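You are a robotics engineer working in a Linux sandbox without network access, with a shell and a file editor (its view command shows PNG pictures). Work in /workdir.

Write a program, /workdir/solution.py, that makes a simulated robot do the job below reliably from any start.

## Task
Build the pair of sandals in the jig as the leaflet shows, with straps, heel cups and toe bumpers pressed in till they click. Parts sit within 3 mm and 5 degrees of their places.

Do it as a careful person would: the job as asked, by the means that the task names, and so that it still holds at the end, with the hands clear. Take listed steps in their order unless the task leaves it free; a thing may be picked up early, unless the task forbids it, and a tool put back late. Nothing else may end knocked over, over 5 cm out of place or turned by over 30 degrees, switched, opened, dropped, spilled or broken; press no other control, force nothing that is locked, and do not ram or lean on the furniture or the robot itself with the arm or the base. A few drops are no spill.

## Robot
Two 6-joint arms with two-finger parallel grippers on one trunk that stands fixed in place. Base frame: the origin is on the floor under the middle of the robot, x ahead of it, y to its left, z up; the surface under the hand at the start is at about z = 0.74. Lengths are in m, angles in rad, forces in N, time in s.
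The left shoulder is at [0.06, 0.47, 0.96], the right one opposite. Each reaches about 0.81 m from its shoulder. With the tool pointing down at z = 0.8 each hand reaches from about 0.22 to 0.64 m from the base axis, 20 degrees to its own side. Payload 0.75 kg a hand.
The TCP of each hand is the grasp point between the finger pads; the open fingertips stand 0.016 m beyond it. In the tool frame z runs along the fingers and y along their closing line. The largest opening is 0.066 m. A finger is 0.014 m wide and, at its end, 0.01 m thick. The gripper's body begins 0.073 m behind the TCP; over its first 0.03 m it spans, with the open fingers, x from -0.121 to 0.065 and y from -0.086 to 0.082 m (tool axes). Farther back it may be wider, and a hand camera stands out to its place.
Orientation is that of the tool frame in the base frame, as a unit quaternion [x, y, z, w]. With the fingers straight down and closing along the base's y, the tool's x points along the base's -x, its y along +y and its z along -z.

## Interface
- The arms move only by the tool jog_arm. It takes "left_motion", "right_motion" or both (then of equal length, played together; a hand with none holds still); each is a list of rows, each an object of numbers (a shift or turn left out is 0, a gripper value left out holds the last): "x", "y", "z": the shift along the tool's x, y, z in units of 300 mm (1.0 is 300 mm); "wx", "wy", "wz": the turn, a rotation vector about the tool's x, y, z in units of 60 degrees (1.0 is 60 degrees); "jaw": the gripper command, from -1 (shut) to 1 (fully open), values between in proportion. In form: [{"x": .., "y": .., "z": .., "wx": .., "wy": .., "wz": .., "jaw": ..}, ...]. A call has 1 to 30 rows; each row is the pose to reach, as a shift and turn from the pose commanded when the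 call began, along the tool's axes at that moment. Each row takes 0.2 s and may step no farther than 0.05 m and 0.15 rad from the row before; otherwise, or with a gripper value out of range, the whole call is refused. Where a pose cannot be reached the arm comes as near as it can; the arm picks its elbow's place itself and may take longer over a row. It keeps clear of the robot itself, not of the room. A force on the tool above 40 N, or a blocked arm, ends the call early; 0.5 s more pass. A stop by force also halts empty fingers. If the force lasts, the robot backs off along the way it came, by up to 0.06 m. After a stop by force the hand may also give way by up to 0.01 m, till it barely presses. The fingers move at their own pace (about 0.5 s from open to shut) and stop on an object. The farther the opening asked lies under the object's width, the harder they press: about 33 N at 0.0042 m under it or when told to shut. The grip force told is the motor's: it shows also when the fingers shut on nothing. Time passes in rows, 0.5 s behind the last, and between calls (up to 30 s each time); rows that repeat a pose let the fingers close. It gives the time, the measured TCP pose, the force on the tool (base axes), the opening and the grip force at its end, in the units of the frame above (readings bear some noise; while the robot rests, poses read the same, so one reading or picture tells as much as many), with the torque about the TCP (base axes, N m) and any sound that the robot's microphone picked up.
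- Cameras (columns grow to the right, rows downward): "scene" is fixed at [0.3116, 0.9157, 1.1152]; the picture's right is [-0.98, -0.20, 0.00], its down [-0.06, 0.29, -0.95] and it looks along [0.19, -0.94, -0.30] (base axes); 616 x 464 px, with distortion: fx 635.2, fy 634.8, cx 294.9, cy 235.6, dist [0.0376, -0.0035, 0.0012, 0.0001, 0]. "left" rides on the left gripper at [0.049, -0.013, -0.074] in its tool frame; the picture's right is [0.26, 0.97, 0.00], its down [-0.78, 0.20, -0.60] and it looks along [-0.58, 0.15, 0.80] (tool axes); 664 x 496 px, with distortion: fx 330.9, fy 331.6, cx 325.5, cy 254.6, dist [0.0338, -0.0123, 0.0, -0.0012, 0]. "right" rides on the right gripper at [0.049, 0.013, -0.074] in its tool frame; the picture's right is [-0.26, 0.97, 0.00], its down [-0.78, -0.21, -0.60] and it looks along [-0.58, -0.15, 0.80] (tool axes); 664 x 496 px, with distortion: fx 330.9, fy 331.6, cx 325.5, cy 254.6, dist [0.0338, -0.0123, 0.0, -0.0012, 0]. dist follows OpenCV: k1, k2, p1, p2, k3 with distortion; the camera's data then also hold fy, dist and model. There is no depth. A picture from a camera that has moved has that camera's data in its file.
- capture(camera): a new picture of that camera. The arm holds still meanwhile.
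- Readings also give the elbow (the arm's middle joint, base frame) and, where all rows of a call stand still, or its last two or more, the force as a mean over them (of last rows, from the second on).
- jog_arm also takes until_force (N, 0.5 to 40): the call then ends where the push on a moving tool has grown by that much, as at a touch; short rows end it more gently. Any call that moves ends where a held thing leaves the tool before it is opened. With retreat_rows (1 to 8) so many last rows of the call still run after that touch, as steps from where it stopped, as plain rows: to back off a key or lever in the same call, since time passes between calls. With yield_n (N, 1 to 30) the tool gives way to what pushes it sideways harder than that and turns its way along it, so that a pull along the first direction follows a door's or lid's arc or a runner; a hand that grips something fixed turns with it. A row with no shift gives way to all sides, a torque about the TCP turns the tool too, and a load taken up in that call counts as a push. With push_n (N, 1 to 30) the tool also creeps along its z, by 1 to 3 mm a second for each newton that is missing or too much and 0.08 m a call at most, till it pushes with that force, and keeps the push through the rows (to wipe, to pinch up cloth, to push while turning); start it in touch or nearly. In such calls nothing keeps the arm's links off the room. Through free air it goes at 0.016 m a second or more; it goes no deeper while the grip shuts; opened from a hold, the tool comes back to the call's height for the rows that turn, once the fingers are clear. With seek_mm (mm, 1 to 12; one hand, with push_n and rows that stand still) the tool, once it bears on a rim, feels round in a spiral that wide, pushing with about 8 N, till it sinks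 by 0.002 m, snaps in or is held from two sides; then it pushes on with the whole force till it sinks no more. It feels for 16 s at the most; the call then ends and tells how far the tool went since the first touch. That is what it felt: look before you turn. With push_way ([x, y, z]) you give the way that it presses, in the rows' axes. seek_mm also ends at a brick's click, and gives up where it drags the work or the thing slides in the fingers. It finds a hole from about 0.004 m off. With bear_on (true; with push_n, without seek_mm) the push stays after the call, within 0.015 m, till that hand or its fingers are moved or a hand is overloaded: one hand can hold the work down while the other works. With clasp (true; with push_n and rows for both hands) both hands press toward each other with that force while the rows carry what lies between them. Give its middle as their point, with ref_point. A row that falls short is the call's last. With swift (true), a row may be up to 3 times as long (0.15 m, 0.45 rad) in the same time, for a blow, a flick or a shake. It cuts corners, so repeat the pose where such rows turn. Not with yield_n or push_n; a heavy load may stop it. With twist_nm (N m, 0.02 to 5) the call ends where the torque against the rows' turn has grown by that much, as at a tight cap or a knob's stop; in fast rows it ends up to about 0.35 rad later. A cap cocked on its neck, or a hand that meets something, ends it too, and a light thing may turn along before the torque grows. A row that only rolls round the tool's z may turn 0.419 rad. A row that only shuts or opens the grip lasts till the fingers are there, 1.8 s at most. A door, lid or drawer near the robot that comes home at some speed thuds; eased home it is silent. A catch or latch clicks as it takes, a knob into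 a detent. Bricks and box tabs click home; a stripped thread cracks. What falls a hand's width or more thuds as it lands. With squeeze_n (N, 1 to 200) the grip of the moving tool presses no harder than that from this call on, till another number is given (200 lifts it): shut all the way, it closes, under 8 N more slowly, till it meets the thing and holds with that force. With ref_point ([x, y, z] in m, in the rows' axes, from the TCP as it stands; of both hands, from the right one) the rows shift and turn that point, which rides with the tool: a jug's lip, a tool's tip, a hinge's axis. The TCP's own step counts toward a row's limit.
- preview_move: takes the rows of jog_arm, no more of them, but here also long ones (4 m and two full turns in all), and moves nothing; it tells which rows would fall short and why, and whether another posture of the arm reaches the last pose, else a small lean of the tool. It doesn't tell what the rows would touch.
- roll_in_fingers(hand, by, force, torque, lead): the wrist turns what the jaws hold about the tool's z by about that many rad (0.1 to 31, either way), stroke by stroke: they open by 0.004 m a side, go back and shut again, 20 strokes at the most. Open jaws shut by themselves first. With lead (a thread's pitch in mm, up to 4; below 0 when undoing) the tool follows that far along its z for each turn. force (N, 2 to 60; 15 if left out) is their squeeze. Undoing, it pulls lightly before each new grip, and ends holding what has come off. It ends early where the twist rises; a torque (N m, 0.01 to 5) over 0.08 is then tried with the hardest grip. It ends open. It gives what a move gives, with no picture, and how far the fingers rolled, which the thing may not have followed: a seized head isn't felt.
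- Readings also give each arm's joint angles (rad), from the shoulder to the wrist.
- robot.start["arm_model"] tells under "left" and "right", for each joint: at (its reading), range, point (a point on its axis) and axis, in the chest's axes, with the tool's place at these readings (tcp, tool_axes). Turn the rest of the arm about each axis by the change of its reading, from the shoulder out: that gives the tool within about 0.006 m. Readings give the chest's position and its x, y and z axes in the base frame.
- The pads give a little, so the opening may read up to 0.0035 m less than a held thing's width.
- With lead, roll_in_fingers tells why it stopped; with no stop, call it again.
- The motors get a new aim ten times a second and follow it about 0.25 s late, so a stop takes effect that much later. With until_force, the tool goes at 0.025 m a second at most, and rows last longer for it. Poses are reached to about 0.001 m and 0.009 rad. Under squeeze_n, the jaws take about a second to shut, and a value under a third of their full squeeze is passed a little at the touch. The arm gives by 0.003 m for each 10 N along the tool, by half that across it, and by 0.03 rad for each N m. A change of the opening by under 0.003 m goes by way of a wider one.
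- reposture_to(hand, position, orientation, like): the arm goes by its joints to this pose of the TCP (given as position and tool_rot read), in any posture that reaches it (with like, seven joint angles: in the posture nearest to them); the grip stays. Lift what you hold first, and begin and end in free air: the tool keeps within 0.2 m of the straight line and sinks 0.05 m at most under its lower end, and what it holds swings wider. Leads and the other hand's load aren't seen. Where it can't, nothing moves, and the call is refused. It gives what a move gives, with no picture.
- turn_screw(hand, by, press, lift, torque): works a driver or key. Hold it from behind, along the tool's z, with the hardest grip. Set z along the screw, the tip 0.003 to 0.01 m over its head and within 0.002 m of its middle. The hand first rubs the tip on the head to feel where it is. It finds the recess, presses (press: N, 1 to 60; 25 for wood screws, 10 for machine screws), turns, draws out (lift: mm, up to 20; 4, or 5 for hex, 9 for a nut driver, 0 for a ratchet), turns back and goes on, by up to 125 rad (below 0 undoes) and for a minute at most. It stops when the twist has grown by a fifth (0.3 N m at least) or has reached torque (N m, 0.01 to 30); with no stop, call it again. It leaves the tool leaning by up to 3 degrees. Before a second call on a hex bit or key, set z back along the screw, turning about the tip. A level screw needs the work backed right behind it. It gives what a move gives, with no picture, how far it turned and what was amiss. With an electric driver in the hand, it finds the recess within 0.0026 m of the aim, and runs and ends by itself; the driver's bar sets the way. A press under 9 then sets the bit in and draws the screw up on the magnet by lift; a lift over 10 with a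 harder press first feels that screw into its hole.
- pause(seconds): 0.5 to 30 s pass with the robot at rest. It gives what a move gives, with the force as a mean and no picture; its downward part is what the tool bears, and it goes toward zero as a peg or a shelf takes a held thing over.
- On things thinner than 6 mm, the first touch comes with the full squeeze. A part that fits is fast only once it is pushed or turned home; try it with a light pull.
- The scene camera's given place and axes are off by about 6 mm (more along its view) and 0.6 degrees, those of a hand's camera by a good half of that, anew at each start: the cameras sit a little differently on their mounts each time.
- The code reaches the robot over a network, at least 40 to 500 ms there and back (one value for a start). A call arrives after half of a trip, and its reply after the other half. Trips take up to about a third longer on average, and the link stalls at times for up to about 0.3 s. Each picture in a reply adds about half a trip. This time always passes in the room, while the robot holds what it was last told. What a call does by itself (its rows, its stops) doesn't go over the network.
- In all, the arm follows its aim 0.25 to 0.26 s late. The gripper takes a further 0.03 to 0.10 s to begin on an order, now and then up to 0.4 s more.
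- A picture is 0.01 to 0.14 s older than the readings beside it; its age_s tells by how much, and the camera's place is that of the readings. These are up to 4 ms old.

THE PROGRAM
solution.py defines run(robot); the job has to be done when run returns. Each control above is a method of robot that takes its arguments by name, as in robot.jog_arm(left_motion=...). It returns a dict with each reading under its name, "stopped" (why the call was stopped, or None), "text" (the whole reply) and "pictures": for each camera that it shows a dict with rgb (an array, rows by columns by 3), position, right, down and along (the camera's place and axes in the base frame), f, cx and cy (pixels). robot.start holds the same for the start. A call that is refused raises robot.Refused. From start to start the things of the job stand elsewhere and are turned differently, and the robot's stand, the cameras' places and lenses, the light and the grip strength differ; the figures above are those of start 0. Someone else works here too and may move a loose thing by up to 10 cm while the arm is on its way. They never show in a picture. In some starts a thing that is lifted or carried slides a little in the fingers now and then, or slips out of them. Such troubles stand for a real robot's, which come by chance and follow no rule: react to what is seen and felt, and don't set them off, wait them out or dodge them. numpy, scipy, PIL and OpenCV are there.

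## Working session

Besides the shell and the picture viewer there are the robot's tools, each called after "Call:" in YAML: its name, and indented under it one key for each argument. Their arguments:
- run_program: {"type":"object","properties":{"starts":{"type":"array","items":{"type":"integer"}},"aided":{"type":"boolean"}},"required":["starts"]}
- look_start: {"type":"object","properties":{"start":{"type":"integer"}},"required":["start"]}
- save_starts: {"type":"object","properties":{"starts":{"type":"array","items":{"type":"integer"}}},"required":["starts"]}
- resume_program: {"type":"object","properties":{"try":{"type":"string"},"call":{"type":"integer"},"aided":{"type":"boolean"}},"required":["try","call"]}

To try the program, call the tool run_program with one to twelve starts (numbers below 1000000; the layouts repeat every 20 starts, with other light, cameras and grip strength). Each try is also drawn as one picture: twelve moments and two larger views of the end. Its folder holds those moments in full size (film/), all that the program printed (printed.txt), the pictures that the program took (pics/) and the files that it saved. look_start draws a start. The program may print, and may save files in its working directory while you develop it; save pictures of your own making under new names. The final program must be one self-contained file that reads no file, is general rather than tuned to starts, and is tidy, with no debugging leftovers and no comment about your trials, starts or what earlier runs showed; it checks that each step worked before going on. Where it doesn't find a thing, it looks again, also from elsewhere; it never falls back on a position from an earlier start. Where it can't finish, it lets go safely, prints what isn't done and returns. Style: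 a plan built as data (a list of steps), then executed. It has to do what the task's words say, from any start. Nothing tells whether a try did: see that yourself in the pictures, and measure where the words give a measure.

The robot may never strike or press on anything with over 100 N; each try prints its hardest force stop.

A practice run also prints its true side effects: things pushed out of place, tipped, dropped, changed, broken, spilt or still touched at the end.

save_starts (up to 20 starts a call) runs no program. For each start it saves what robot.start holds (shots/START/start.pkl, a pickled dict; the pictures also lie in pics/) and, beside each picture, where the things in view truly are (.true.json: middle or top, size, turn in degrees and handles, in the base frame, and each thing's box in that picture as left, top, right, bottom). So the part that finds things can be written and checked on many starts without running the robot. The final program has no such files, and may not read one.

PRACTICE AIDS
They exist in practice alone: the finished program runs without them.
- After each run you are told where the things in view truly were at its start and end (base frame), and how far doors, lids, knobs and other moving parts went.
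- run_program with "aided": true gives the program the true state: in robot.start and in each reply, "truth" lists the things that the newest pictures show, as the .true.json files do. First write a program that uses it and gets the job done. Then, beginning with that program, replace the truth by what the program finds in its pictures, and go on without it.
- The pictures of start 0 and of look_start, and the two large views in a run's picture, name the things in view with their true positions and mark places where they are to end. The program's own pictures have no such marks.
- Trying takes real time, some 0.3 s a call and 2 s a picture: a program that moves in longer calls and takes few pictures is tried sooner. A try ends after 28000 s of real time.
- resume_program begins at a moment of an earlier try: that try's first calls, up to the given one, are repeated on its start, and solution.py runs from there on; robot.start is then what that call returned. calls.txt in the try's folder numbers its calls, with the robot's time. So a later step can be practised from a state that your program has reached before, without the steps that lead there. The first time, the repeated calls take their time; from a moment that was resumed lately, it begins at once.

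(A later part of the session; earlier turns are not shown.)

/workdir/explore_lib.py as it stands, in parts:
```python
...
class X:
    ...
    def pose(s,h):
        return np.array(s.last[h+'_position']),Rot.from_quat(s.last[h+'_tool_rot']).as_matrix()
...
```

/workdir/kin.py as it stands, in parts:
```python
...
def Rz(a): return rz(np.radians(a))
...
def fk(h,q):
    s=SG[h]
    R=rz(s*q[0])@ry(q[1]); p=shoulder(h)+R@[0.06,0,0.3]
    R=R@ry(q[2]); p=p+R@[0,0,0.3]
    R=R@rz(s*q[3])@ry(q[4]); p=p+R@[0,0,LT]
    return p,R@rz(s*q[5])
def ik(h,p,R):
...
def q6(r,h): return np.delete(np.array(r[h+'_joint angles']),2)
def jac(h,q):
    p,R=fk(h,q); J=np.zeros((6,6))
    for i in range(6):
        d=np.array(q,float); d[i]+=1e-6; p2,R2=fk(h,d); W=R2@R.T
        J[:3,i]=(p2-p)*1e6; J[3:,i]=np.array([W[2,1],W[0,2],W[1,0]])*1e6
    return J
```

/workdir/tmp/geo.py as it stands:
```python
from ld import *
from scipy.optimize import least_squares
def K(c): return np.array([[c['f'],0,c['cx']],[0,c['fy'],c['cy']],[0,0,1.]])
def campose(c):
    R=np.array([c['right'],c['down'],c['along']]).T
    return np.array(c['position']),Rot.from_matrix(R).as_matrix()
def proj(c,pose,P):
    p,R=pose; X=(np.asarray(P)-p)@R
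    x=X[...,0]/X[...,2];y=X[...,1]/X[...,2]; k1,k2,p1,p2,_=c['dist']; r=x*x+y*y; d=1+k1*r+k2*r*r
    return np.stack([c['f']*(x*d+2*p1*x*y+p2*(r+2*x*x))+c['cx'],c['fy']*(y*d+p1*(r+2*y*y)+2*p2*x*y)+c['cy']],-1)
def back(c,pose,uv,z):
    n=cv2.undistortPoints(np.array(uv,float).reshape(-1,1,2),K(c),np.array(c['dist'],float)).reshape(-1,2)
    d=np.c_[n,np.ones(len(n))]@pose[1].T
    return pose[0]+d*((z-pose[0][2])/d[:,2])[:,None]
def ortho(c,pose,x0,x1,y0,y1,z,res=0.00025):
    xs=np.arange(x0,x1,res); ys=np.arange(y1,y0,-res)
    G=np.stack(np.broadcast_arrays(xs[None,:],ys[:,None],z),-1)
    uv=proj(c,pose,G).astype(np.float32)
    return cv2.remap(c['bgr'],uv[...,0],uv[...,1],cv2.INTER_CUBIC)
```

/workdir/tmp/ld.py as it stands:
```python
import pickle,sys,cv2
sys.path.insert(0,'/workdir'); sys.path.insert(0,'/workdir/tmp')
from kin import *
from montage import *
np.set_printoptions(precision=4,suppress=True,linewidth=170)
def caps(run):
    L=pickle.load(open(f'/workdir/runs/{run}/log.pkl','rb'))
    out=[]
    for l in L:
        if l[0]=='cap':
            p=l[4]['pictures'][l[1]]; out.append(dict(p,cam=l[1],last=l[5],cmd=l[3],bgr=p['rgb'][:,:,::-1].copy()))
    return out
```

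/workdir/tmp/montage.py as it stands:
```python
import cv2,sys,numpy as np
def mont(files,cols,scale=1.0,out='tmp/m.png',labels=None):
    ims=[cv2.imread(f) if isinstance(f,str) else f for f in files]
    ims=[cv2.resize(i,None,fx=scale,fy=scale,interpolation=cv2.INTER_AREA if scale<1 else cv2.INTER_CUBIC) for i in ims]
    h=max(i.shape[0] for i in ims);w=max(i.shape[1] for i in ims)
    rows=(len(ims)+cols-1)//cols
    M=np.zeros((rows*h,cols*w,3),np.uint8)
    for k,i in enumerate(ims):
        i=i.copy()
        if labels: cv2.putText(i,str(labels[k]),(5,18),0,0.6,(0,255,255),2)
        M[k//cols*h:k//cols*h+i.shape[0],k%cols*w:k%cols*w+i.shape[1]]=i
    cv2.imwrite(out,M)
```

Call:
run_program:
  starts: [0]
  aided: true

```text
start 0: the program ran to its end; ended at 215 s after 176 calls; force stops 1, the hardest at 40 N; side effects: none; picture: runs/004_start0/film.png
truly, at the start (base frame, m): left outsole middle [0.487, 0.14, 0.746], turned -4.0 degrees; left footbed middle [0.445, 0.25, 0.746], turned -10.0 degrees; heel cushion middle [0.517, 0.38, 0.75], turned 15.0 degrees; ball cushion middle [0.579, 0.366, 0.75], turned 7.0 degrees; shank middle [0.464, 0.372, 0.747], turned -29.0 degrees; right outsole middle [0.482, -0.233, 0.746], turned -4.0 degrees; right footbed middle [0.48, -0.358, 0.746], turned 10.0 degrees; heel cushion middle [0.343, -0.425, 0.75], turned 29.0 degrees; ball cushion middle [0.455, -0.483, 0.75], turned 1.0 degrees; shank middle [0.467, -0.441, 0.747], turned 24.0 degrees; heel cup middle [0.64, -0.007, 0.77], turned 0.0 degrees; toe bumper middle [0.64, 0.076, 0.762], turned 0.0 degrees; instep strap middle [0.64, 0.159, 0.777], turned 0.0 degrees; middle strap middle [0.64, 0.242, 0.772], turned 0.0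 degrees; toe strap middle [0.64, 0.325, 0.768], turned 0.0 degrees; heel cup middle [0.64, -0.093, 0.77], turned 0.0 degrees
truly, at the end (base frame, m): left outsole middle [0.487, 0.14, 0.746], turned -4.0 degrees; left footbed middle [0.445, 0.25, 0.746], turned -10.0 degrees; heel cushion middle [0.517, 0.38, 0.75], turned 15.0 degrees; ball cushion middle [0.579, 0.366, 0.75], turned 7.0 degrees; shank middle [0.464, 0.372, 0.747], turned -29.0 degrees; right outsole middle [0.482, -0.233, 0.746], turned -4.0 degrees; right footbed middle [0.48, -0.358, 0.746], turned 10.0 degrees; heel cushion middle [0.343, -0.425, 0.75], turned 29.0 degrees; ball cushion middle [0.455, -0.483, 0.75], turned 1.0 degrees; shank middle [0.467, -0.441, 0.747], turned 24.0 degrees; heel cup middle [0.64, -0.007, 0.77], turned 0.0 degrees; toe bumper middle [0.64, 0.076, 0.762], turned 0.0 degrees; instep strap middle [0.64, 0.159, 0.777], turned 0.0 degrees; middle strap middle [0.64, 0.242, 0.772], turned 0.0 degrees; toe strap middle [0.64, 0.325, 0.768], turned 0.0 degrees; heel cup middle [0.64, -0.093, 0.77], turned 0.0 degrees
.1  0.4] F [-3.4, 6.2, 3.9] gap 0.0661 0.1 []
left 162.1 to [0.4  0.15 0.93] err [ 0.1 -3.4 -2.4] [-0.2  0.4 -0.6] F [3.0, -3.8, -0.6] gap 0.0661 0.1 []
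right 164.5 to [ 0.55  -0.259  0.86 ] err [ 2.4 -3.1  6.2] [ 0.3 -0.2 -0.6] F [4.6, 2.5, -2.1] gap 0.0467 33.3 []
right 169.7 to [ 0.637 -0.259  0.815] err [ 0.5  1.9 -0.4] [ 0.3 -0.2  0.2] F [-1.9, -1.3, -1.0] gap 0.0467 33.0 []
right 171.2 to [ 0.637 -0.259  0.803] err [2.3 1.8 3.3] [ 0.3 -0.6 -0.1] F [2.0, -0.6, 4.9] gap 0.0467 33.2 []
right 172.3 to [ 0.637 -0.259  0.791] err [ 4.2  2.1 15.6] [ 0.3 -1.3  0.2] F [-3.3, -1.8, 14.0] gap 0.0467 33.2 []
right t 174.4 err mm [ 0.9  3.9 32. ] deg [ 0.52 -0.74  0.15] F [0.5, -0.8, 2.2] gap 0.0659 stop None []
right 176.0 to [ 0.617 -0.259  0.841] err [ -2.8   1.5 -13.2] [-0.5  1.4  0. ] F [7.4, 2.5, -1.4] gap 0.0659 0.0 []
right 178.2 to [ 0.607 -0.425  0.839] err [-2.1 -2.7 -2.6] [ 0.6  0.6 -0.7] F [5.1, 1.0, -1.7] gap 0.0659 0.2 []
right 181.8 to [ 0.627 -0.425  0.809] err [-0.2  0.3  0.6] [-0.   0.2 -0. ] F [-4.8, -0.1, 0.8] gap 0.0659 0.0 []
right 185.7 to [ 0.637 -0.425  0.779] err [ 0.1 -0.7 -0.3] [ 0.1 -0.2 -0.1] F [-2.9, -0.4, -0.6] gap 0.0659 0.0 []
right t 187.8 err mm [-5.   4.3 20.1] deg [0.93 0.5  0.15] F [-2.7, -0.1, 0.1] gap 0.0592 stop None []
right 189.3 to [ 0.637 -0.425  0.791] err [-0.2 -0.1 -2.4] [-0.1  0.3 -0. ] F [1.9, 1.0, -3.2] gap 0.0592 33.2 []
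right 190.5 to [ 0.637 -0.425  0.814] err [ 0.1 -0.2 -0.3] [-0.2  0.3  0.1] F [0.8, -0.1, -1.9] gap 0.0592 33.2 []
right 194.6 to [ 0.46 -0.09  0.87] err [ 3.8  6.1 20. ] [ 0.7 -2.2  0.8] F [-4.5, -4.0, 0.8] gap 0.0592 32.7 []
left 197.3 to [0.44 0.   0.87] err [10.3  9.8  2.2] [-0.1  0.5  2.1] F [-2.7, 10.0, 3.5] gap 0.0661 0.0 []
left 200.0 to [0.4  0.15 0.93] err [-5.  -7.9 -2. ] [-0.2  0.1 -1.9] F [3.1, -4.1, -0.7] gap 0.0661 0.1 []
right 203.3 to [ 0.55  -0.425  0.86 ] err [-4.  -3.9  1.4] [ 0.8  0.4 -0.8] F [-3.4, 0.5, -1.0] gap 0.0592 32.7 []
right 208.7 to [ 0.637 -0.425  0.803] err [-1.7  0.6 -5.1] [ 0.3  0.3 -0.4] F [4.5, 0.9, -2.0] gap 0.0592 32.7 []
right 210.1 to [ 0.637 -0.425  0.791] err [0.1 0.9 0.9] [ 0.2 -0.1  0. ] F [-1.8, 1.2, 1.3] gap 0.0592 33.1 []
right 211.3 to [ 0.637 -0.425  0.779] err [0.2 0.5 0.8] [-0.2 -0.3 -0.1] F [-0.3, 0.0, 2.5] gap 0.0592 32.4 []
right t 213.4 err mm [-0.5  5.7 30.4] deg [ 1.01 -0.38  0.08] F [-1.1, 0.2, 1.8] gap 0.0659 stop None []
right 215.0 to [ 0.617 -0.425  0.829] err [-0.4 -1.9 -4.5] [-0.1  0.6 -0.2] F [5.9, 0.3, -2.4] gap 0.0659 0.1 []
```

```bash
cd /workdir; sed -n 13,125p runs/004_start0/printed.txt | grep -v "^left_\|^chest\|elbow" | sed 's/stop None \[\]//; s/  */ /g; s/^right//' | cut -c1-150
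```

```text
 31.0 to [ 0.45 -0.06 0.8 ] err [ 2. -1.7 -0.1] [-0.1 -0. 0. ] F [-3.2, -3.3, 1.2] gap 0.0 26.0 []
 34.7 to [ 0.45 -0.06 0.77] err [ 0.2 -0.6 -0.6] [ 0.1 0.2 -0.3] F [-0.1, -0.1, -0.9] gap 0.0 25.8 []
 t 36.1 err mm [-0.7 0.5 1. ] deg [0.22 0.12 0.26] F [-0.9, -0.8, 1.2] gap 0.0 
[ 0.876 0.841 1.278 -0.295 0.824 1.122] [450.9 -58.9 769.7]
 t 37.2 err mm [0.5 1.8 4.8] deg [ 0.45 -0.13 0.17] F [-1.5, -0.5, 1.6] gap 0.0 
[ 0.876 0.845 1.278 -0.297 0.815 1.127] [451.4 -58. 767.8]
 t 38.4 err mm [0.5 2.1 3.4] deg [ 0.28 -0.01 -0.2 ] F [-1.6, -2.7, 1.4] gap 0.0 
[ 0.876 0.855 1.278 -0.302 0.81 1.134] [451.2 -59. 762.5]
 t 39.6 err mm [0.6 2.2 7.3] deg [ 0.26 -0.12 -0.09] F [-4.9, -6.3, 6.9] gap 0.0 
[ 0.878 0.855 1.278 -0.305 0.81 1.138] [450.8 -58.4 762.6]
 t 41.1 err mm [ 0.6 2.2 11.1] deg [ 0.13 -0.23 0. ] F [-7.2, -7.3, 11.7] gap 0.0 
[ 0.878 0.855 1.278 -0.307 0.81 1.14 ] [451. -58.5 762.7]
 t 42.2 err mm [ 0.7 2.3 15. ] deg [ 0.12 -0.35 -0. ] F [-12.1, -12.9, 18.4] gap 0.0 
[ 0.878 0.857 1.278 -0.311 0.81 1.143] [451.3 -59.1 761.8]
 t 43.4 err mm [ 0.7 2.3 18.9] deg [ 0.01 -0.46 -0.02] F [-13.3, -14.0, 22.0] gap 0.0 
[ 0.88 0.857 1.278 -0.314 0.81 1.145] [450.8 -58.5 761.9]
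 t 44.9 err mm [ 0.2 -1.1 22.6] deg [ 0.01 -0.46 -0.02] F [-16.8, -18.9, 28.4] gap 0.0 
[ 0.88 0.857 1.276 -0.316 0.81 1.147] [451.5 -58. 762.6]
 t 46.1 err mm [ 0.5 3.7 26.8] deg [ 0.32 -0.83 0.14] F [1.6, 1.0, -0.4] gap 0.0 stop stopped in row 2 (right hand): the force on the tool passed its 
[ 0.883 0.859 1.274 -0.319 0.805 1.15 ] [451.2 -55.9 762.4]
time: 46.1
_position: [0.4532, -0.0625, 0.7616]
_tool_rot: [0.034, 0.986, 0.02, 0.16]
_contact_force: [1.6, 1.0, -0.4]
_torque: [0.06, 0.01, 0.01]
_finger_gap: 0.0
_finger_force: 0.0
_joint angles: [0.883, 0.859, 0.0, 1.274, -0.319, 0.805, 1.15]
 joints allow a turn about the tool's z of: [1.92, -4.189]
stops so far: 1, the hardest at 40 N
stopped in row 2 (right hand): the force on the tool passed its limit at 40 N (the readings are from after the stop); the commanded pose is now the me
 t 47.2 err mm [-2. 0.2 17.2] deg [-0.42 -0.32 -0.2 ] F [3.9, 5.1, -2.4] gap 0.0 
 t 48.3 err mm [-0.6 -3.9 19.4] deg [-0.5 -0.2 -0.44] F [-1.2, -1.8, -1.4] gap 0.0 
(0, 4) [ 0.883 0.85 1.269 -0.314 0.836 1.148] [450.3 -58.5 767.8]
 t 49.5 err mm [ 1.3 -4.3 22.9] deg [-0.27 -0.55 -0.53] F [-2.6, -3.7, 0.1] gap 0.0 
(0, 8) [ 0.885 0.85 1.253 -0.314 0.846 1.148] [452.1 -55.2 772.3]
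 t 50.6 err mm [ 1.9 -1.1 30.7] deg [ 0.18 -0.7 -0.46] F [-2.8, -5.4, 0.9] gap 0.0 
(0, 12) [ 0.89 0.853 1.227 -0.307 0.862 1.145] [452.8 -49.2 777.7]
 t 51.7 err mm [ 1.9 -1.4 28.8] deg [ 0.09 -0.58 -0.59] F [-3.2, -5.3, 1.8] gap 0.0 
(0, 16) [ 0.894 0.866 1.201 -0.304 0.876 1.145] [453.4 -45.1 777.6]
 t 52.9 err mm [ 1.8 -0.8 29.5] deg [ 0.17 -0.7 -0.35] F [-4.5, -4.3, 1.8] gap 0.0 
(0, 24) [ 0.904 0.888 1.159 -0.302 0.897 1.145] [453. -37.1 777.1]
 t 54.0 err mm [-0.9 0.6 17. ] deg [-0.39 0.15 -0.3 ] F [3.8, 4.8, -3.3] gap 0.0 
(0, 0) [ 0.881 0.855 1.269 -0.307 0.833 1.143] [449.9 -59.1 764.7]
 t 55.2 err mm [-2.4 0.3 18.1] deg [-0.39 0.15 -0.3 ] F [3.6, 4.2, -3.2] gap 0.0 
(0, -12) [ 0.867 0.824 1.328 -0.312 0.801 1.138] [449.7 -70.4 765.8]
 t 56.4 err mm [ 2.5 -0.4 30.4] deg [ 0.27 -0.59 -0.22] F [-3.2, -4.0, 1.3] gap 0.0 
(0, 0) [ 0.876 0.824 1.285 -0.311 0.829 1.138] [453. -60.2 777.7]
 t 57.5 err mm [-0.8 1.6 28.9] deg [ 0.25 -0.57 -0.1 ] F [-2.4, -3.2, 0.3] gap 0.0 
(4, 0) [ 0.876 0.834 1.267 -0.307 0.836 1.133] [454.6 -57.9 777.1]
 t 58.7 err mm [-1.5 2.1 30.1] deg [ 0.23 -0.58 0.01] F [-4.3, -4.3, 0.3] gap 0.0 
(8, 0) [ 0.873 0.84 1.253 -0.304 0.843 1.122] [457.1 -57.3 777.6]
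 t 59.8 err mm [-1.8 2.2 29. ] deg [ 0.25 -0.57 -0.1 ] F [-4.5, -5.0, 0.4] gap 0.0 
(12, 0) [ 0.867 0.85 1.236 -0.3 0.85 1.114] [460.9 -57.7 776.7]
 t 61.0 err mm [-1.7 2.7 30.6] deg [ 0.23 -0.58 0.01] F [-3.4, -4.8, 2.1] gap 0.0 
(16, 0) [ 0.862 0.857 1.218 -0.295 0.857 1.103] [464.7 -56.9 777.7]
 t 62.1 err mm [ 0.4 -1.3 18.3] deg [-0.68 0.04 0. ] F [4.3, 5.6, -2.7] gap 0.0 
(0, 0) [ 0.878 0.853 1.267 -0.307 0.834 1.133] [451.7 -59.6 766.4]
 t 63.3 err mm [ 0.3 -2.2 17.6] deg [-0.68 0.04 0. ] F [4.8, 4.7, -1.8] gap 0.0 
(-12, 0) [ 0.894 0.827 1.321 -0.318 0.813 1.161] [439.8 -61.1 766.1]
 t 64.6 err mm [-5.4 -1.1 13.7] deg [-0.91 0.27 0.08] F [-1.1, 0.4, -2.1] gap 0.0 
 66.2 to [ 0.45 -0.12 0.87] err [ 2.9 0.4 26. ] [ 0.4 -0.7 -0.7] F [3.7, 3.6, -1.1] gap 0.066 0.1 []
 68.4 to [ 0.611 -0.093 0.855] err [-2.8 -0.6 6. ] [-0.3 0.5 0.5] F [-7.2, -4.0, 0.6] gap 0.066 0.0 []
 72.0 to [ 0.631 -0.093 0.825] err [-0.3 -0.6 0.2] [-0.1 0.1 -0.1] F [-3.1, -2.6, 0.8] gap 0.066 0.0 []
 76.2 to [ 0.641 -0.093 0.795] err [0.7 0.2 0.4] [ 0.1 -0.2 -0.1] F [3.4, 3.2, 0.1] gap 0.066 0.1 []
 t 78.3 err mm [ 0.4 -1.2 24.8] deg [ 0.06 0.33 -0.53] F [-5.7, -4.7, 1.3] gap 0.0462 
 79.8 to [ 0.641 -0.093 0.807] err [-0.8 0.9 -5.6] [-0.1 0.3 -0.1] F [8.7, 7.6, -4.3] gap 0.0462 33.1 []
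 81.0 to [ 0.641 -0.093 0.83 ] err [-1.3 -0.2 -1.9] [-0.3 0.4 -0.3] F [5.8, 5.6, -2.9] gap 0.0462 33.2 []
 83.8 to [ 0.46 -0.09 0.87] err [-5.5 6.9 6.8] [ 0.5 -0.2 1.3] F [2.9, 4.7, -2.3] gap 0.0462 32.9 []
left 87.4 to [0.44 0. 0.87] err [3.8 1.4 7.5] [ 0.3 -0.2 -0.3] F [-3.3, 6.4, 1.3] gap 0.0657 0.1 []
left 90.3 to [0.4 0.15 0.93] err [-0.5 -3.5 5.5] [-0.6 0.1 -0.4] F [3.3, -3.4, -0.8] gap 0.0661 0.1 []
 92.0 to [ 0.55 -0.093 0.86 ] err [ 1.5 -4.5 0.8] [ 0.1 -0.1 -0.4] F [-5.5, -3.9, 0.3] gap 0.0462 33.0 []
 97.3 to [ 0.641 -0.093 0.819] err [ 0.9 -1. 1.4] [-0.1 0.1 -0.3] F [0.7, 0.0, -0.6] gap 0.0462 32.7 []
 98.8 to [ 0.641 -0.093 0.807] err [-1.5 0.8 -4.3] [-0.1 0. 0.3] F [-2.8, -4.0, 1.6] gap 0.0462 32.6 []
 99.9 to [ 0.641 -0.093 0.795] err [-0.5 1.3 0.1] [-0.1 -0.1 0.4] F [-7.9, -6.1, 2.2] gap 0.0462 32.1 []
 t 102.0 err mm [-1.1 3.5 30.7] deg [ 0.39 -0.28 -0.17] F [-4.1, -3.4, 1.2] gap 0.0658 
 103.5 to [ 0.621 -0.093 0.845] err [ 0.6 3. -6.4] [-0.2 0.3 0.1] F [8.9, 6.2, -1.6] gap 0.0658 0.1 []
 105.3 to [ 0.6 -0.176 0.841] err [ 2.2 -4. 0.4] [ 0.1 0. -0.6] F [6.5, 4.1, -2.1] gap 0.0658 0.0 []
 109.0 to [ 0.62 -0.176 0.811] err [-0. -1.3 0.1] [-0.2 0.2 -0.1] F [-6.7, -3.2, 1.1] gap 0.0658 0.0 []
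 113.0 to [ 0.63 -0.176 0.781] err [2.9 1.4 5.6] [ 0.3 -0.5 -0.2] F [0.5, 0.3, 0.9] gap 0.0658 0.1 []
 t 115.1 err mm [-2.5 5.6 27.5] deg [ 0.52 -0.12 0.29] F [-2.5, -1.5, 1.1] gap 0.043 
 116.6 to [ 0.63 -0.176 0.793] err [ 1.4 0.9 -6.5] [-0. -0.1 0.1] F [10.7, 6.1, -5.0] gap 0.043 32.9 []
 117.7 to [ 0.63 -0.176 0.816] err [-3.5 -0.6 -4.2] [-0.5 0.9 -0.3] F [7.1, 4.0, -2.1] gap 0.043 33.0 []
 120.4 to [ 0.46 -0.09 0.87] err [0.1 5.3 5.8] [ 0.1 -0.3 0.5] F [5.0, 5.7, -2.0] gap 0.043 32.9 []
left 123.3 to [0.44 0. 0.87] err [0.1 0.4 1.3] [0. 0.2 0.6] F [-2.7, 5.0, 2.4] gap 0.0661 0.0 []
left 126.0 to [0.4 0.15 0.93] err [ 1. -1.6 1.3] [-0.4 0.1 -0.5] F [3.7, -3.1, -0.8] gap 0.0661 0.1 []
 128.0 to [ 0.55 -0.176 0.86 ] err [ 0.2 -4. 1.5] [ 0.3 0. -0.3] F [-4.6, -3.1, 1.3] gap 0.043 33.0 []
 133.2 to [ 0.63 -0.176 0.805] err [1.4 0.7 0.7] [ 0.1 -0.3 0. ] F [3.8, 2.0, 0.4] gap 0.043 32.8 []
 134.6 to [ 0.63 -0.176 0.793] err [2.8 1.5 9.8] [ 0.5 -1.1 0.2] F [-0.7, 0.0, 12.0] gap 0.043 32.8 []
 135.8 to [ 0.63 -0.176 0.781] err [ 7.7 2.3 21.5] [ 1.1 -2.3 0. ] F [-7.1, -5.3, 17.9] gap 0.043 32.7 []
 t 138.0 err mm [ 3.1 2.8 32.7] deg [ 0.79 -1.11 -0.44] F [0.4, 0.1, 4.4] gap 0.0656 
 139.3 to [ 0.61 -0.176 0.831] err [ -5.1 -0.5 -20.3] [-1.1 2. 0.1] F [5.6, 4.3, -0.8] gap 0.0657 0.1 []
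 141.0 to [ 0.607 -0.259 0.851] err [ 0.2 -3.4 -6.8] [ 0.1 0.9 -0.6] F [7.0, 3.1, -1.6] gap 0.0657 0.0 []
 144.7 to [ 0.627 -0.259 0.821] err [-0.3 -0.8 0.6] [-0.1 0.1 -0.1] F [-1.5, -0.4, 0.3] gap 0.0657 0.1 []
 148.6 to [ 0.637 -0.259 0.791] err [-1. 0.4 -3.7] [-0. 0.1 0.1] F [5.0, 2.1, -1.4] gap 0.0657 0.2 []
 t 150.8 err mm [-2.8 3.6 23.4] deg [ 0.69 0.03 -0.23] F [2.7, 1.0, -0.3] gap 0.0467 
 152.3 to [ 0.637 -0.259 0.803] err [-0.9 1.2 -2.1] [0.1 0.2 0.1] F [1.9, 1.4, -4.2] gap 0.0467 33.2 []
 153.4 to [ 0.637 -0.259 0.826] err [-0.1 0.2 -3. ] [-0.2 -0. 0.1] F [1.2, 1.0, -2.5] gap 0.0467 33.4 []
 156.5 to [ 0.46 -0.09 0.87] err [0.7 1.9 3. ] [-0.9 -0.7 0.6] F [0.5, -0.1, -1.9] gap 0.0467 33.1 []
left 159.2 to [0.44 0. 0.87] err [0.6 2.4 2.3] [ 0.3 -0.1 0.4] F [-3.4, 6.2, 3.9] gap 0.0661 0.1 []
left 162.1 to [0.4 0.15 0.93] err [ 0.1 -3.4 -2.4] [-0.2 0.4 -0.6] F [3.0, -3.8, -0.6] gap 0.0661 0.1 []
 164.5 to [ 0.55 -0.259 0.86 ] err [ 2.4 -3.1 6.2] [ 0.3 -0.2 -0.6] F [4.6, 2.5, -2.1] gap 0.0467 33.3 []
```

```bash
cd /workdir; python3 - <<'E'
import sys; sys.path.insert(0,'/workdir/tmp')
from ld import *
C=caps('004_start0'); print(len(C))
mont([c['bgr'][:400,100:600] for c in C[14:]],8,0.48,'tmp/m1.png',list(range(14,len(C))))
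E
```

```text
45
```

View /workdir/tmp/m1.png

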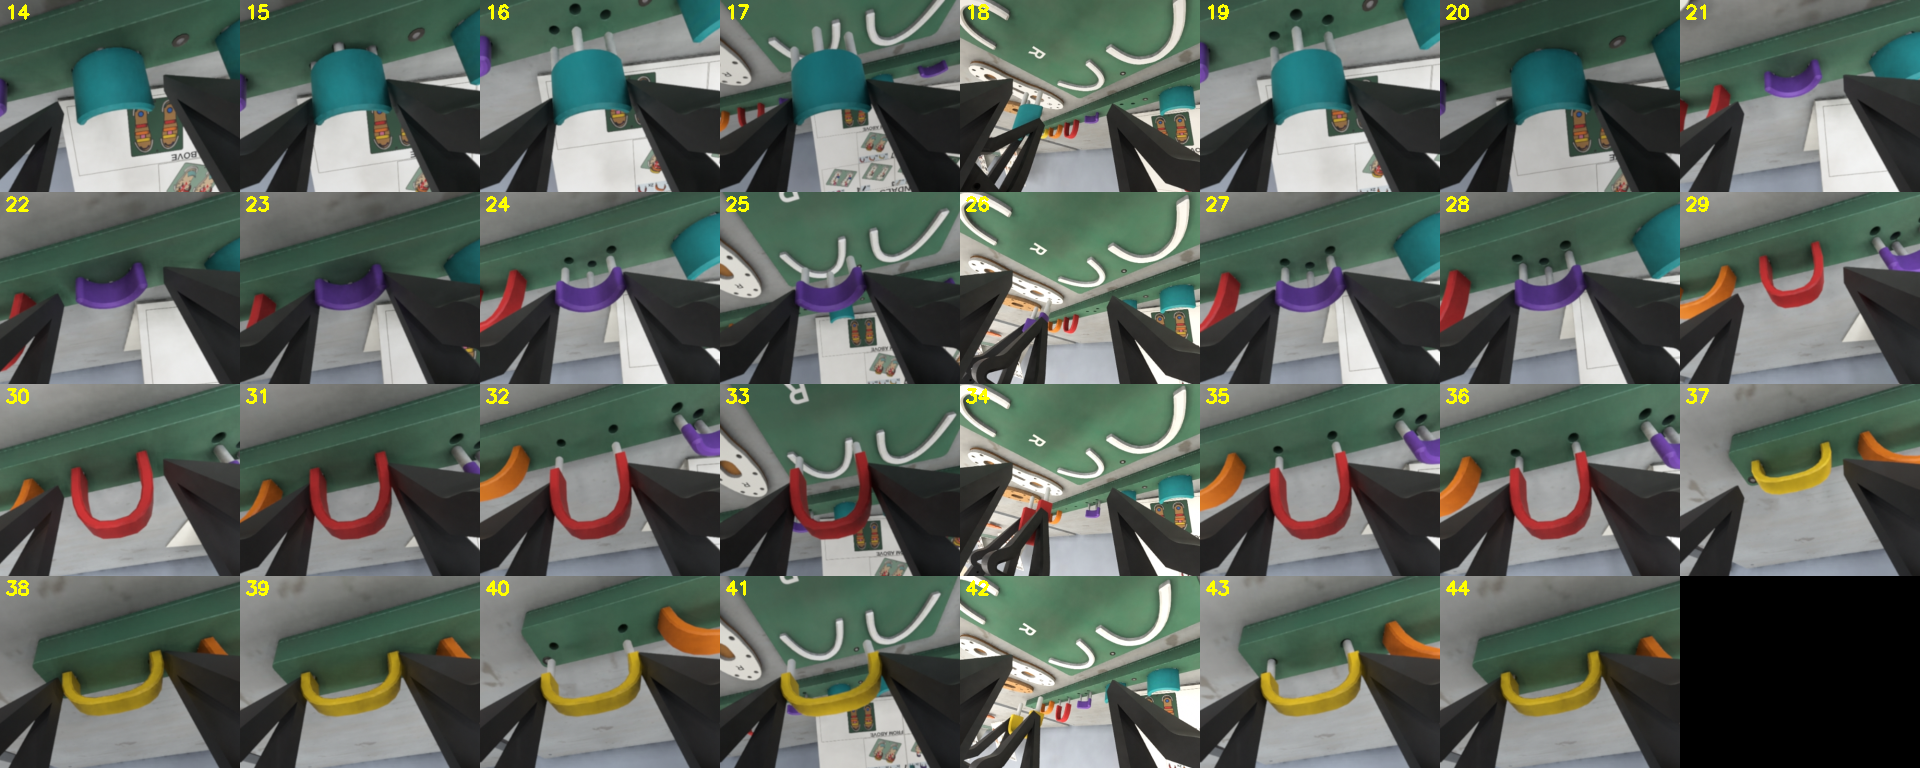

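```bash
cd /workdir; python3 - <<'E'
import sys; sys.path.insert(0,'/workdir/tmp')
from ld import *
C=caps('004_start0')
def cr(i,x,y,w=130,h=110): return C[i]['bgr'][y:y+h,x:x+w]
mont([cr(16,240,0,170,130),cr(28,250,90,170,130),cr(36,230,80,170,130),cr(18,170,180,170,130),cr(26,170,190,170,130),cr(34,180,190,170,130)],3,3.6,'tmp/m1.png')
L=pickle.load(open('/workdir/runs/004_start0/log.pkl','rb'))
k=[i for i,l in enumerate(L) if l[0]=='mark'][0]
h='right'
for l in L[k-2:k+10]:
    if l[0]=='move':
        r=l[3]; qc=ik(h,*l[2]); q=q6(r,h); tau=jac(h,q).T@np.r_[r[h+'_contact_force'],r[h+'_torque']]
        print(np.round((q-qc)*1e3),np.round(tau,2),r[h+'_contact_force'],r[h+'_torque'])
print([l[3]['text'] for l in L if l[0]=='move' and l[3]['stopped']][0].split('stops so')[1])
E
```

```text
[-1.  5. -2.  6.  3. -9.] [ 0.05  0.61  0.39  0.01  0.12 -0.06] [-0.1, -0.1, -0.9] [-0.06, 0.05, 0.05]
[ -1.  -3.  -2.   8.   1. -11.] [ 0.07 -0.41  0.1   0.01  0.21 -0.02] [-0.9, -0.8, 1.2] [-0.02, 0.04, 0.02]
[-1. -7. -2.  8. -1. -9.] [ 0.38 -0.59  0.04  0.11  0.22  0.02] [-1.5, -0.5, 1.6] [-0.03, 0.04, -0.03]
[-1. -5. -1.  5.  1. -5.] [-0.42 -0.16  0.69 -0.07  0.59  0.  ] [-1.6, -2.7, 1.4] [-0.03, -0.01, -0.01]
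[  1. -13.  -0.   5.   8.  -4.] [-0.48 -2.24  0.8  -0.1   1.36 -0.02] [-4.9, -6.3, 6.9] [-0.04, 0.04, 0.01]
[  1. -21.   0.   5.  15.  -5.] [ 0.09 -4.35  0.31 -0.08  1.71 -0.08] [-7.2, -7.3, 11.7] [-0.15, 0.14, 0.04]
[  1. -27.   1.   3.  22.  -6.] [-0.14 -6.64  0.92 -0.08  2.89 -0.06] [-12.1, -12.9, 18.4] [-0.09, 0.18, 0.04]
[  3. -35.   3.   2.  29.  -7.] [ 0.01 -8.26  0.5  -0.21  3.13 -0.16] [-13.3, -14.0, 22.0] [-0.18, 0.21, 0.12]
 far: 1, the hardest at 40 N
stopped in row 2 (right hand): the force on the tool passed its limit at 40 N (the readings are from after the stop); the commanded pose is now the measured one
```

View /workdir/tmp/m1.png

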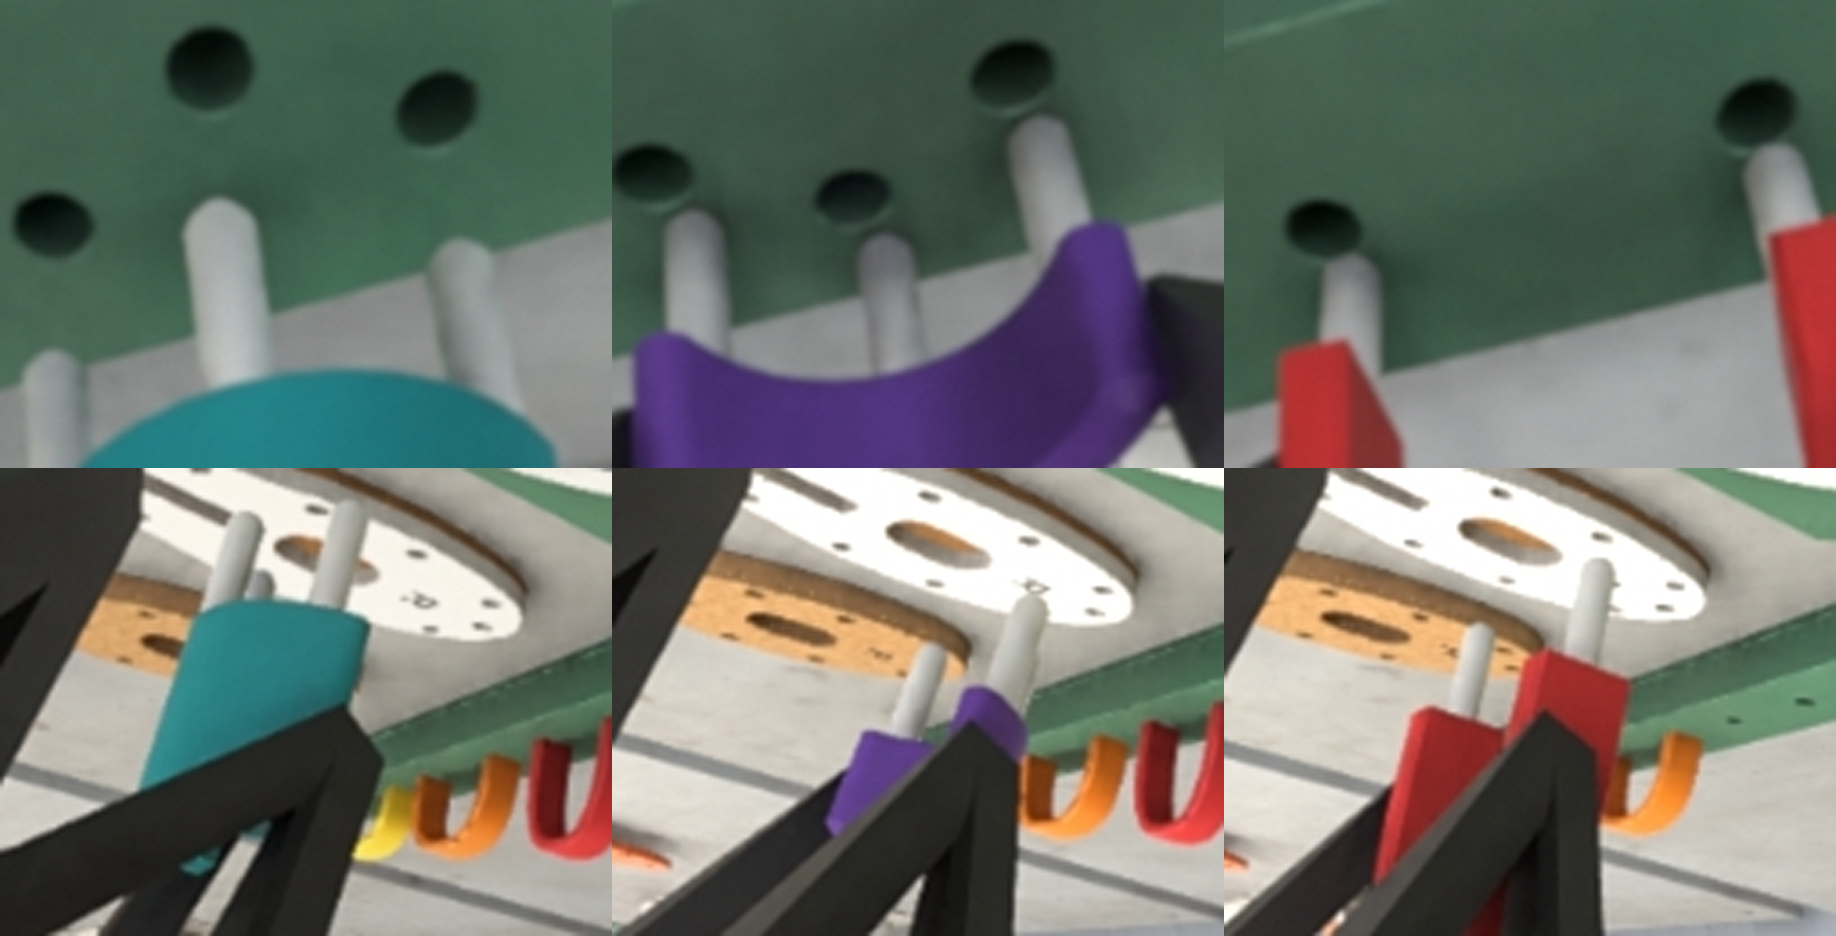

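```bash
cd /workdir; export OMP_NUM_THREADS=1
cat >> tmp/geo.py <<'E'
CAL={'left':np.array([-0.0143,0.0184,-0.032,0.0207,0.0516,-0.0586,0.0049,0.0007,-0.005,-0.0013,0.0037,0.003]),'right':np.array([0.0277,0.0086,-0.011,-0.0708,0.0075,0.0094,-0.0009,0.0017,-0.0012,-0.0002,-0.0019,-0.0016])}
MT={'left':(np.array([0.0486,-0.012,-0.0741]),Rot.from_rotvec([-31.1902,-24.0123,72.3634],degrees=True).as_matrix()),'right':(np.array([0.049,0.0122,-0.0739]),Rot.from_rotvec([-25.6776,-33.4051,100.8525],degrees=True).as_matrix())}
def calpose(c):
    h=c['cam'];x=CAL[h];p,R=fk(h,q6(c['last'],h)+x[:6]); return p+R@(MT[h][0]+x[6:9]),R@MT[h][1]@Rot.from_rotvec(x[9:]).as_matrix()
def grid(im,x0,y1,res,step=0.01):
    im=im.copy()
    for k in range(-200,200):
        u=int(round((k*step-x0)/res)); v=int(round((y1-k*step)/res))
        if 0<=u<im.shape[1]: im[::4,u]=(255,0,255) if k%5==0 else (255,200,0); cv2.putText(im,str(int(round(k*step*1000))),(u+2,12),0,0.35,(0,0,255))
        if 0<=v<im.shape[0]: im[v,::4]=(255,0,255) if k%5==0 else (255,200,0); cv2.putText(im,str(int(round(k*step*1000))),(2,v-2),0,0.35,(0,0,255))
    return im
def inbody(pose,b):
    R=Rz(b[2]); return R.T@(pose[0]-[b[0],b[1],0]),R.T@pose[1]
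E
python3 - <<'E'
import sys; sys.path.insert(0,'/workdir/tmp')
from geo import *
C=caps('003_start0'); Hh,S,P=pickle.load(open('/workdir/tmp/ba1.pkl','rb'))
res=0.00015
mont([grid(ortho(C[i],inbody(P[i],S[k]),-.11,.11,-.042,.042,0.752,res),-.11,.042,res) for i,k in((7,0),(14,1))],1,1,'tmp/m1.png')
res=0.0004
mont([grid(ortho(C[i],calpose(C[i]),.31,.68,-.19,.09,0.756,res),.31,.09,res,0.02) for i in(0,28)],2,1,'tmp/m2.png')
E
```

```text
(no output)
```

View /workdir/tmp/m1.png

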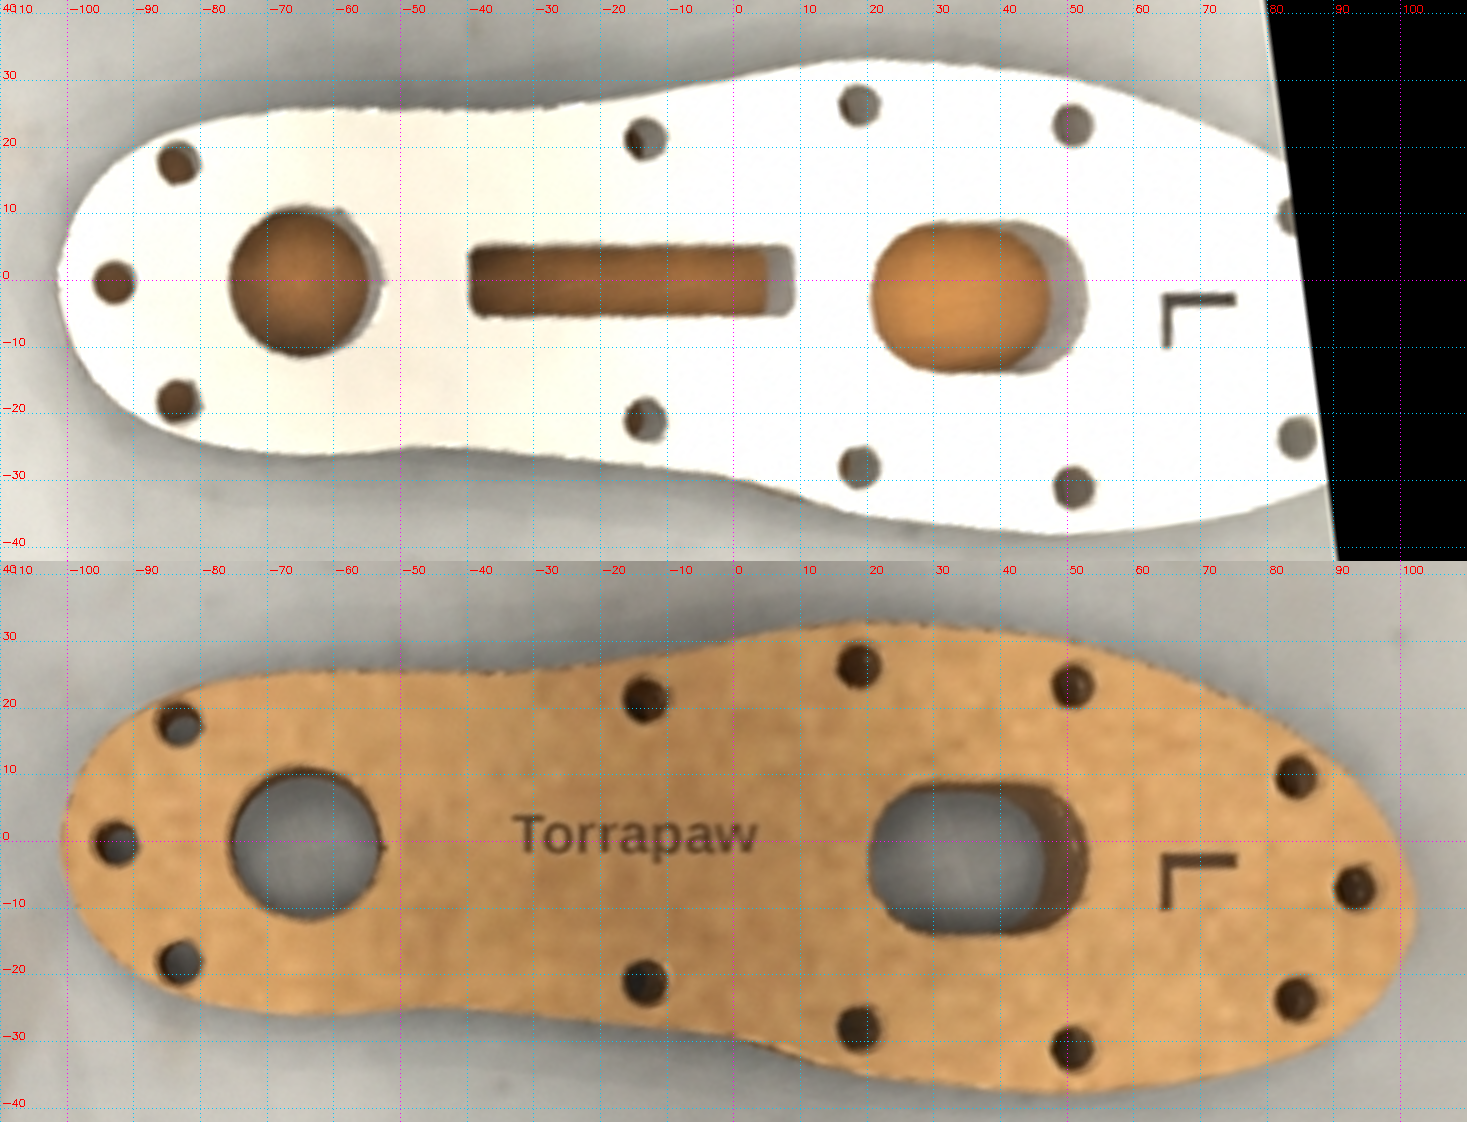

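View /workdir/tmp/m2.png

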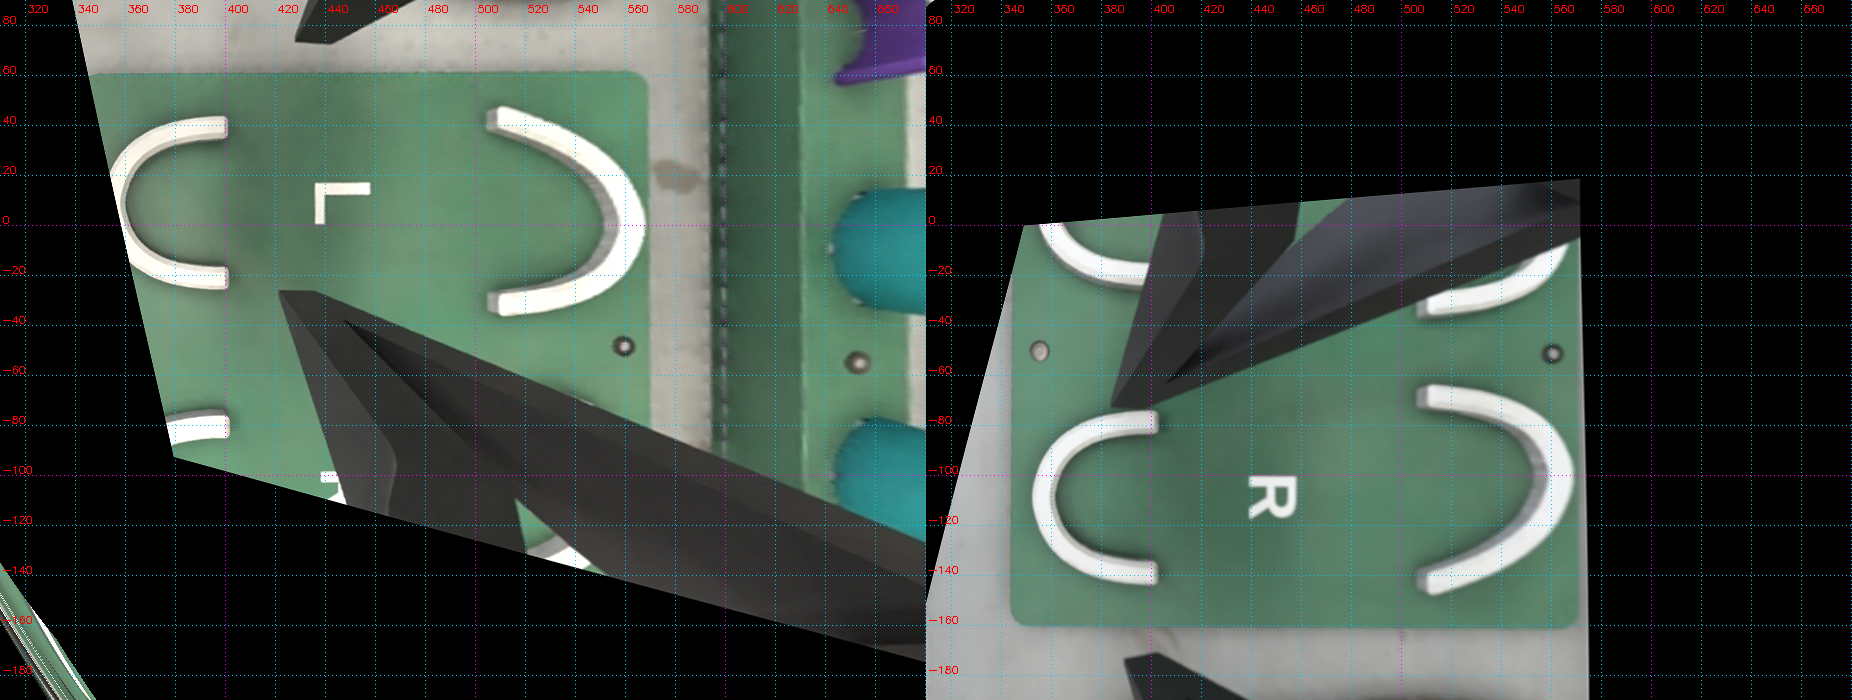

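```bash
cd /workdir; export OMP_NUM_THREADS=1; python3 - <<'E'
import sys; sys.path.insert(0,'/workdir/tmp')
from geo import *
C=caps('004_start0')
def g(i):
    a=(255*(C[i]['bgr']/255.)**0.6).astype(np.uint8)
    a=cv2.resize(a[120:],None,fx=1.4,fy=1.4,interpolation=cv2.INTER_CUBIC)
    for u in range(0,664,50): a[::5,int(u*1.4)]=(0,0,255); cv2.putText(a,str(u),(int(u*1.4)+2,12),0,0.4,(0,0,255))
    for v in range(150,496,50): a[int((v-120)*1.4),::5]=(0,0,255); cv2.putText(a,str(v),(2,int((v-120)*1.4)-2),0,0.4,(0,0,255))
    return a
print([(c['cam'],c['last'][c['cam']+'_finger_gap']) for c in C[:10]])
mont([g(i) for i in (0,4,6,8)],2,1,'tmp/m1.png')
E
```

```text
[('left', 0.066), ('right', 0.066), ('left', 0.0502), ('right', 0.0501), ('left', 0.0329), ('right', 0.0328), ('left', 0.017), ('right', 0.017), ('left', 0.0), ('right', 0.0)]
```

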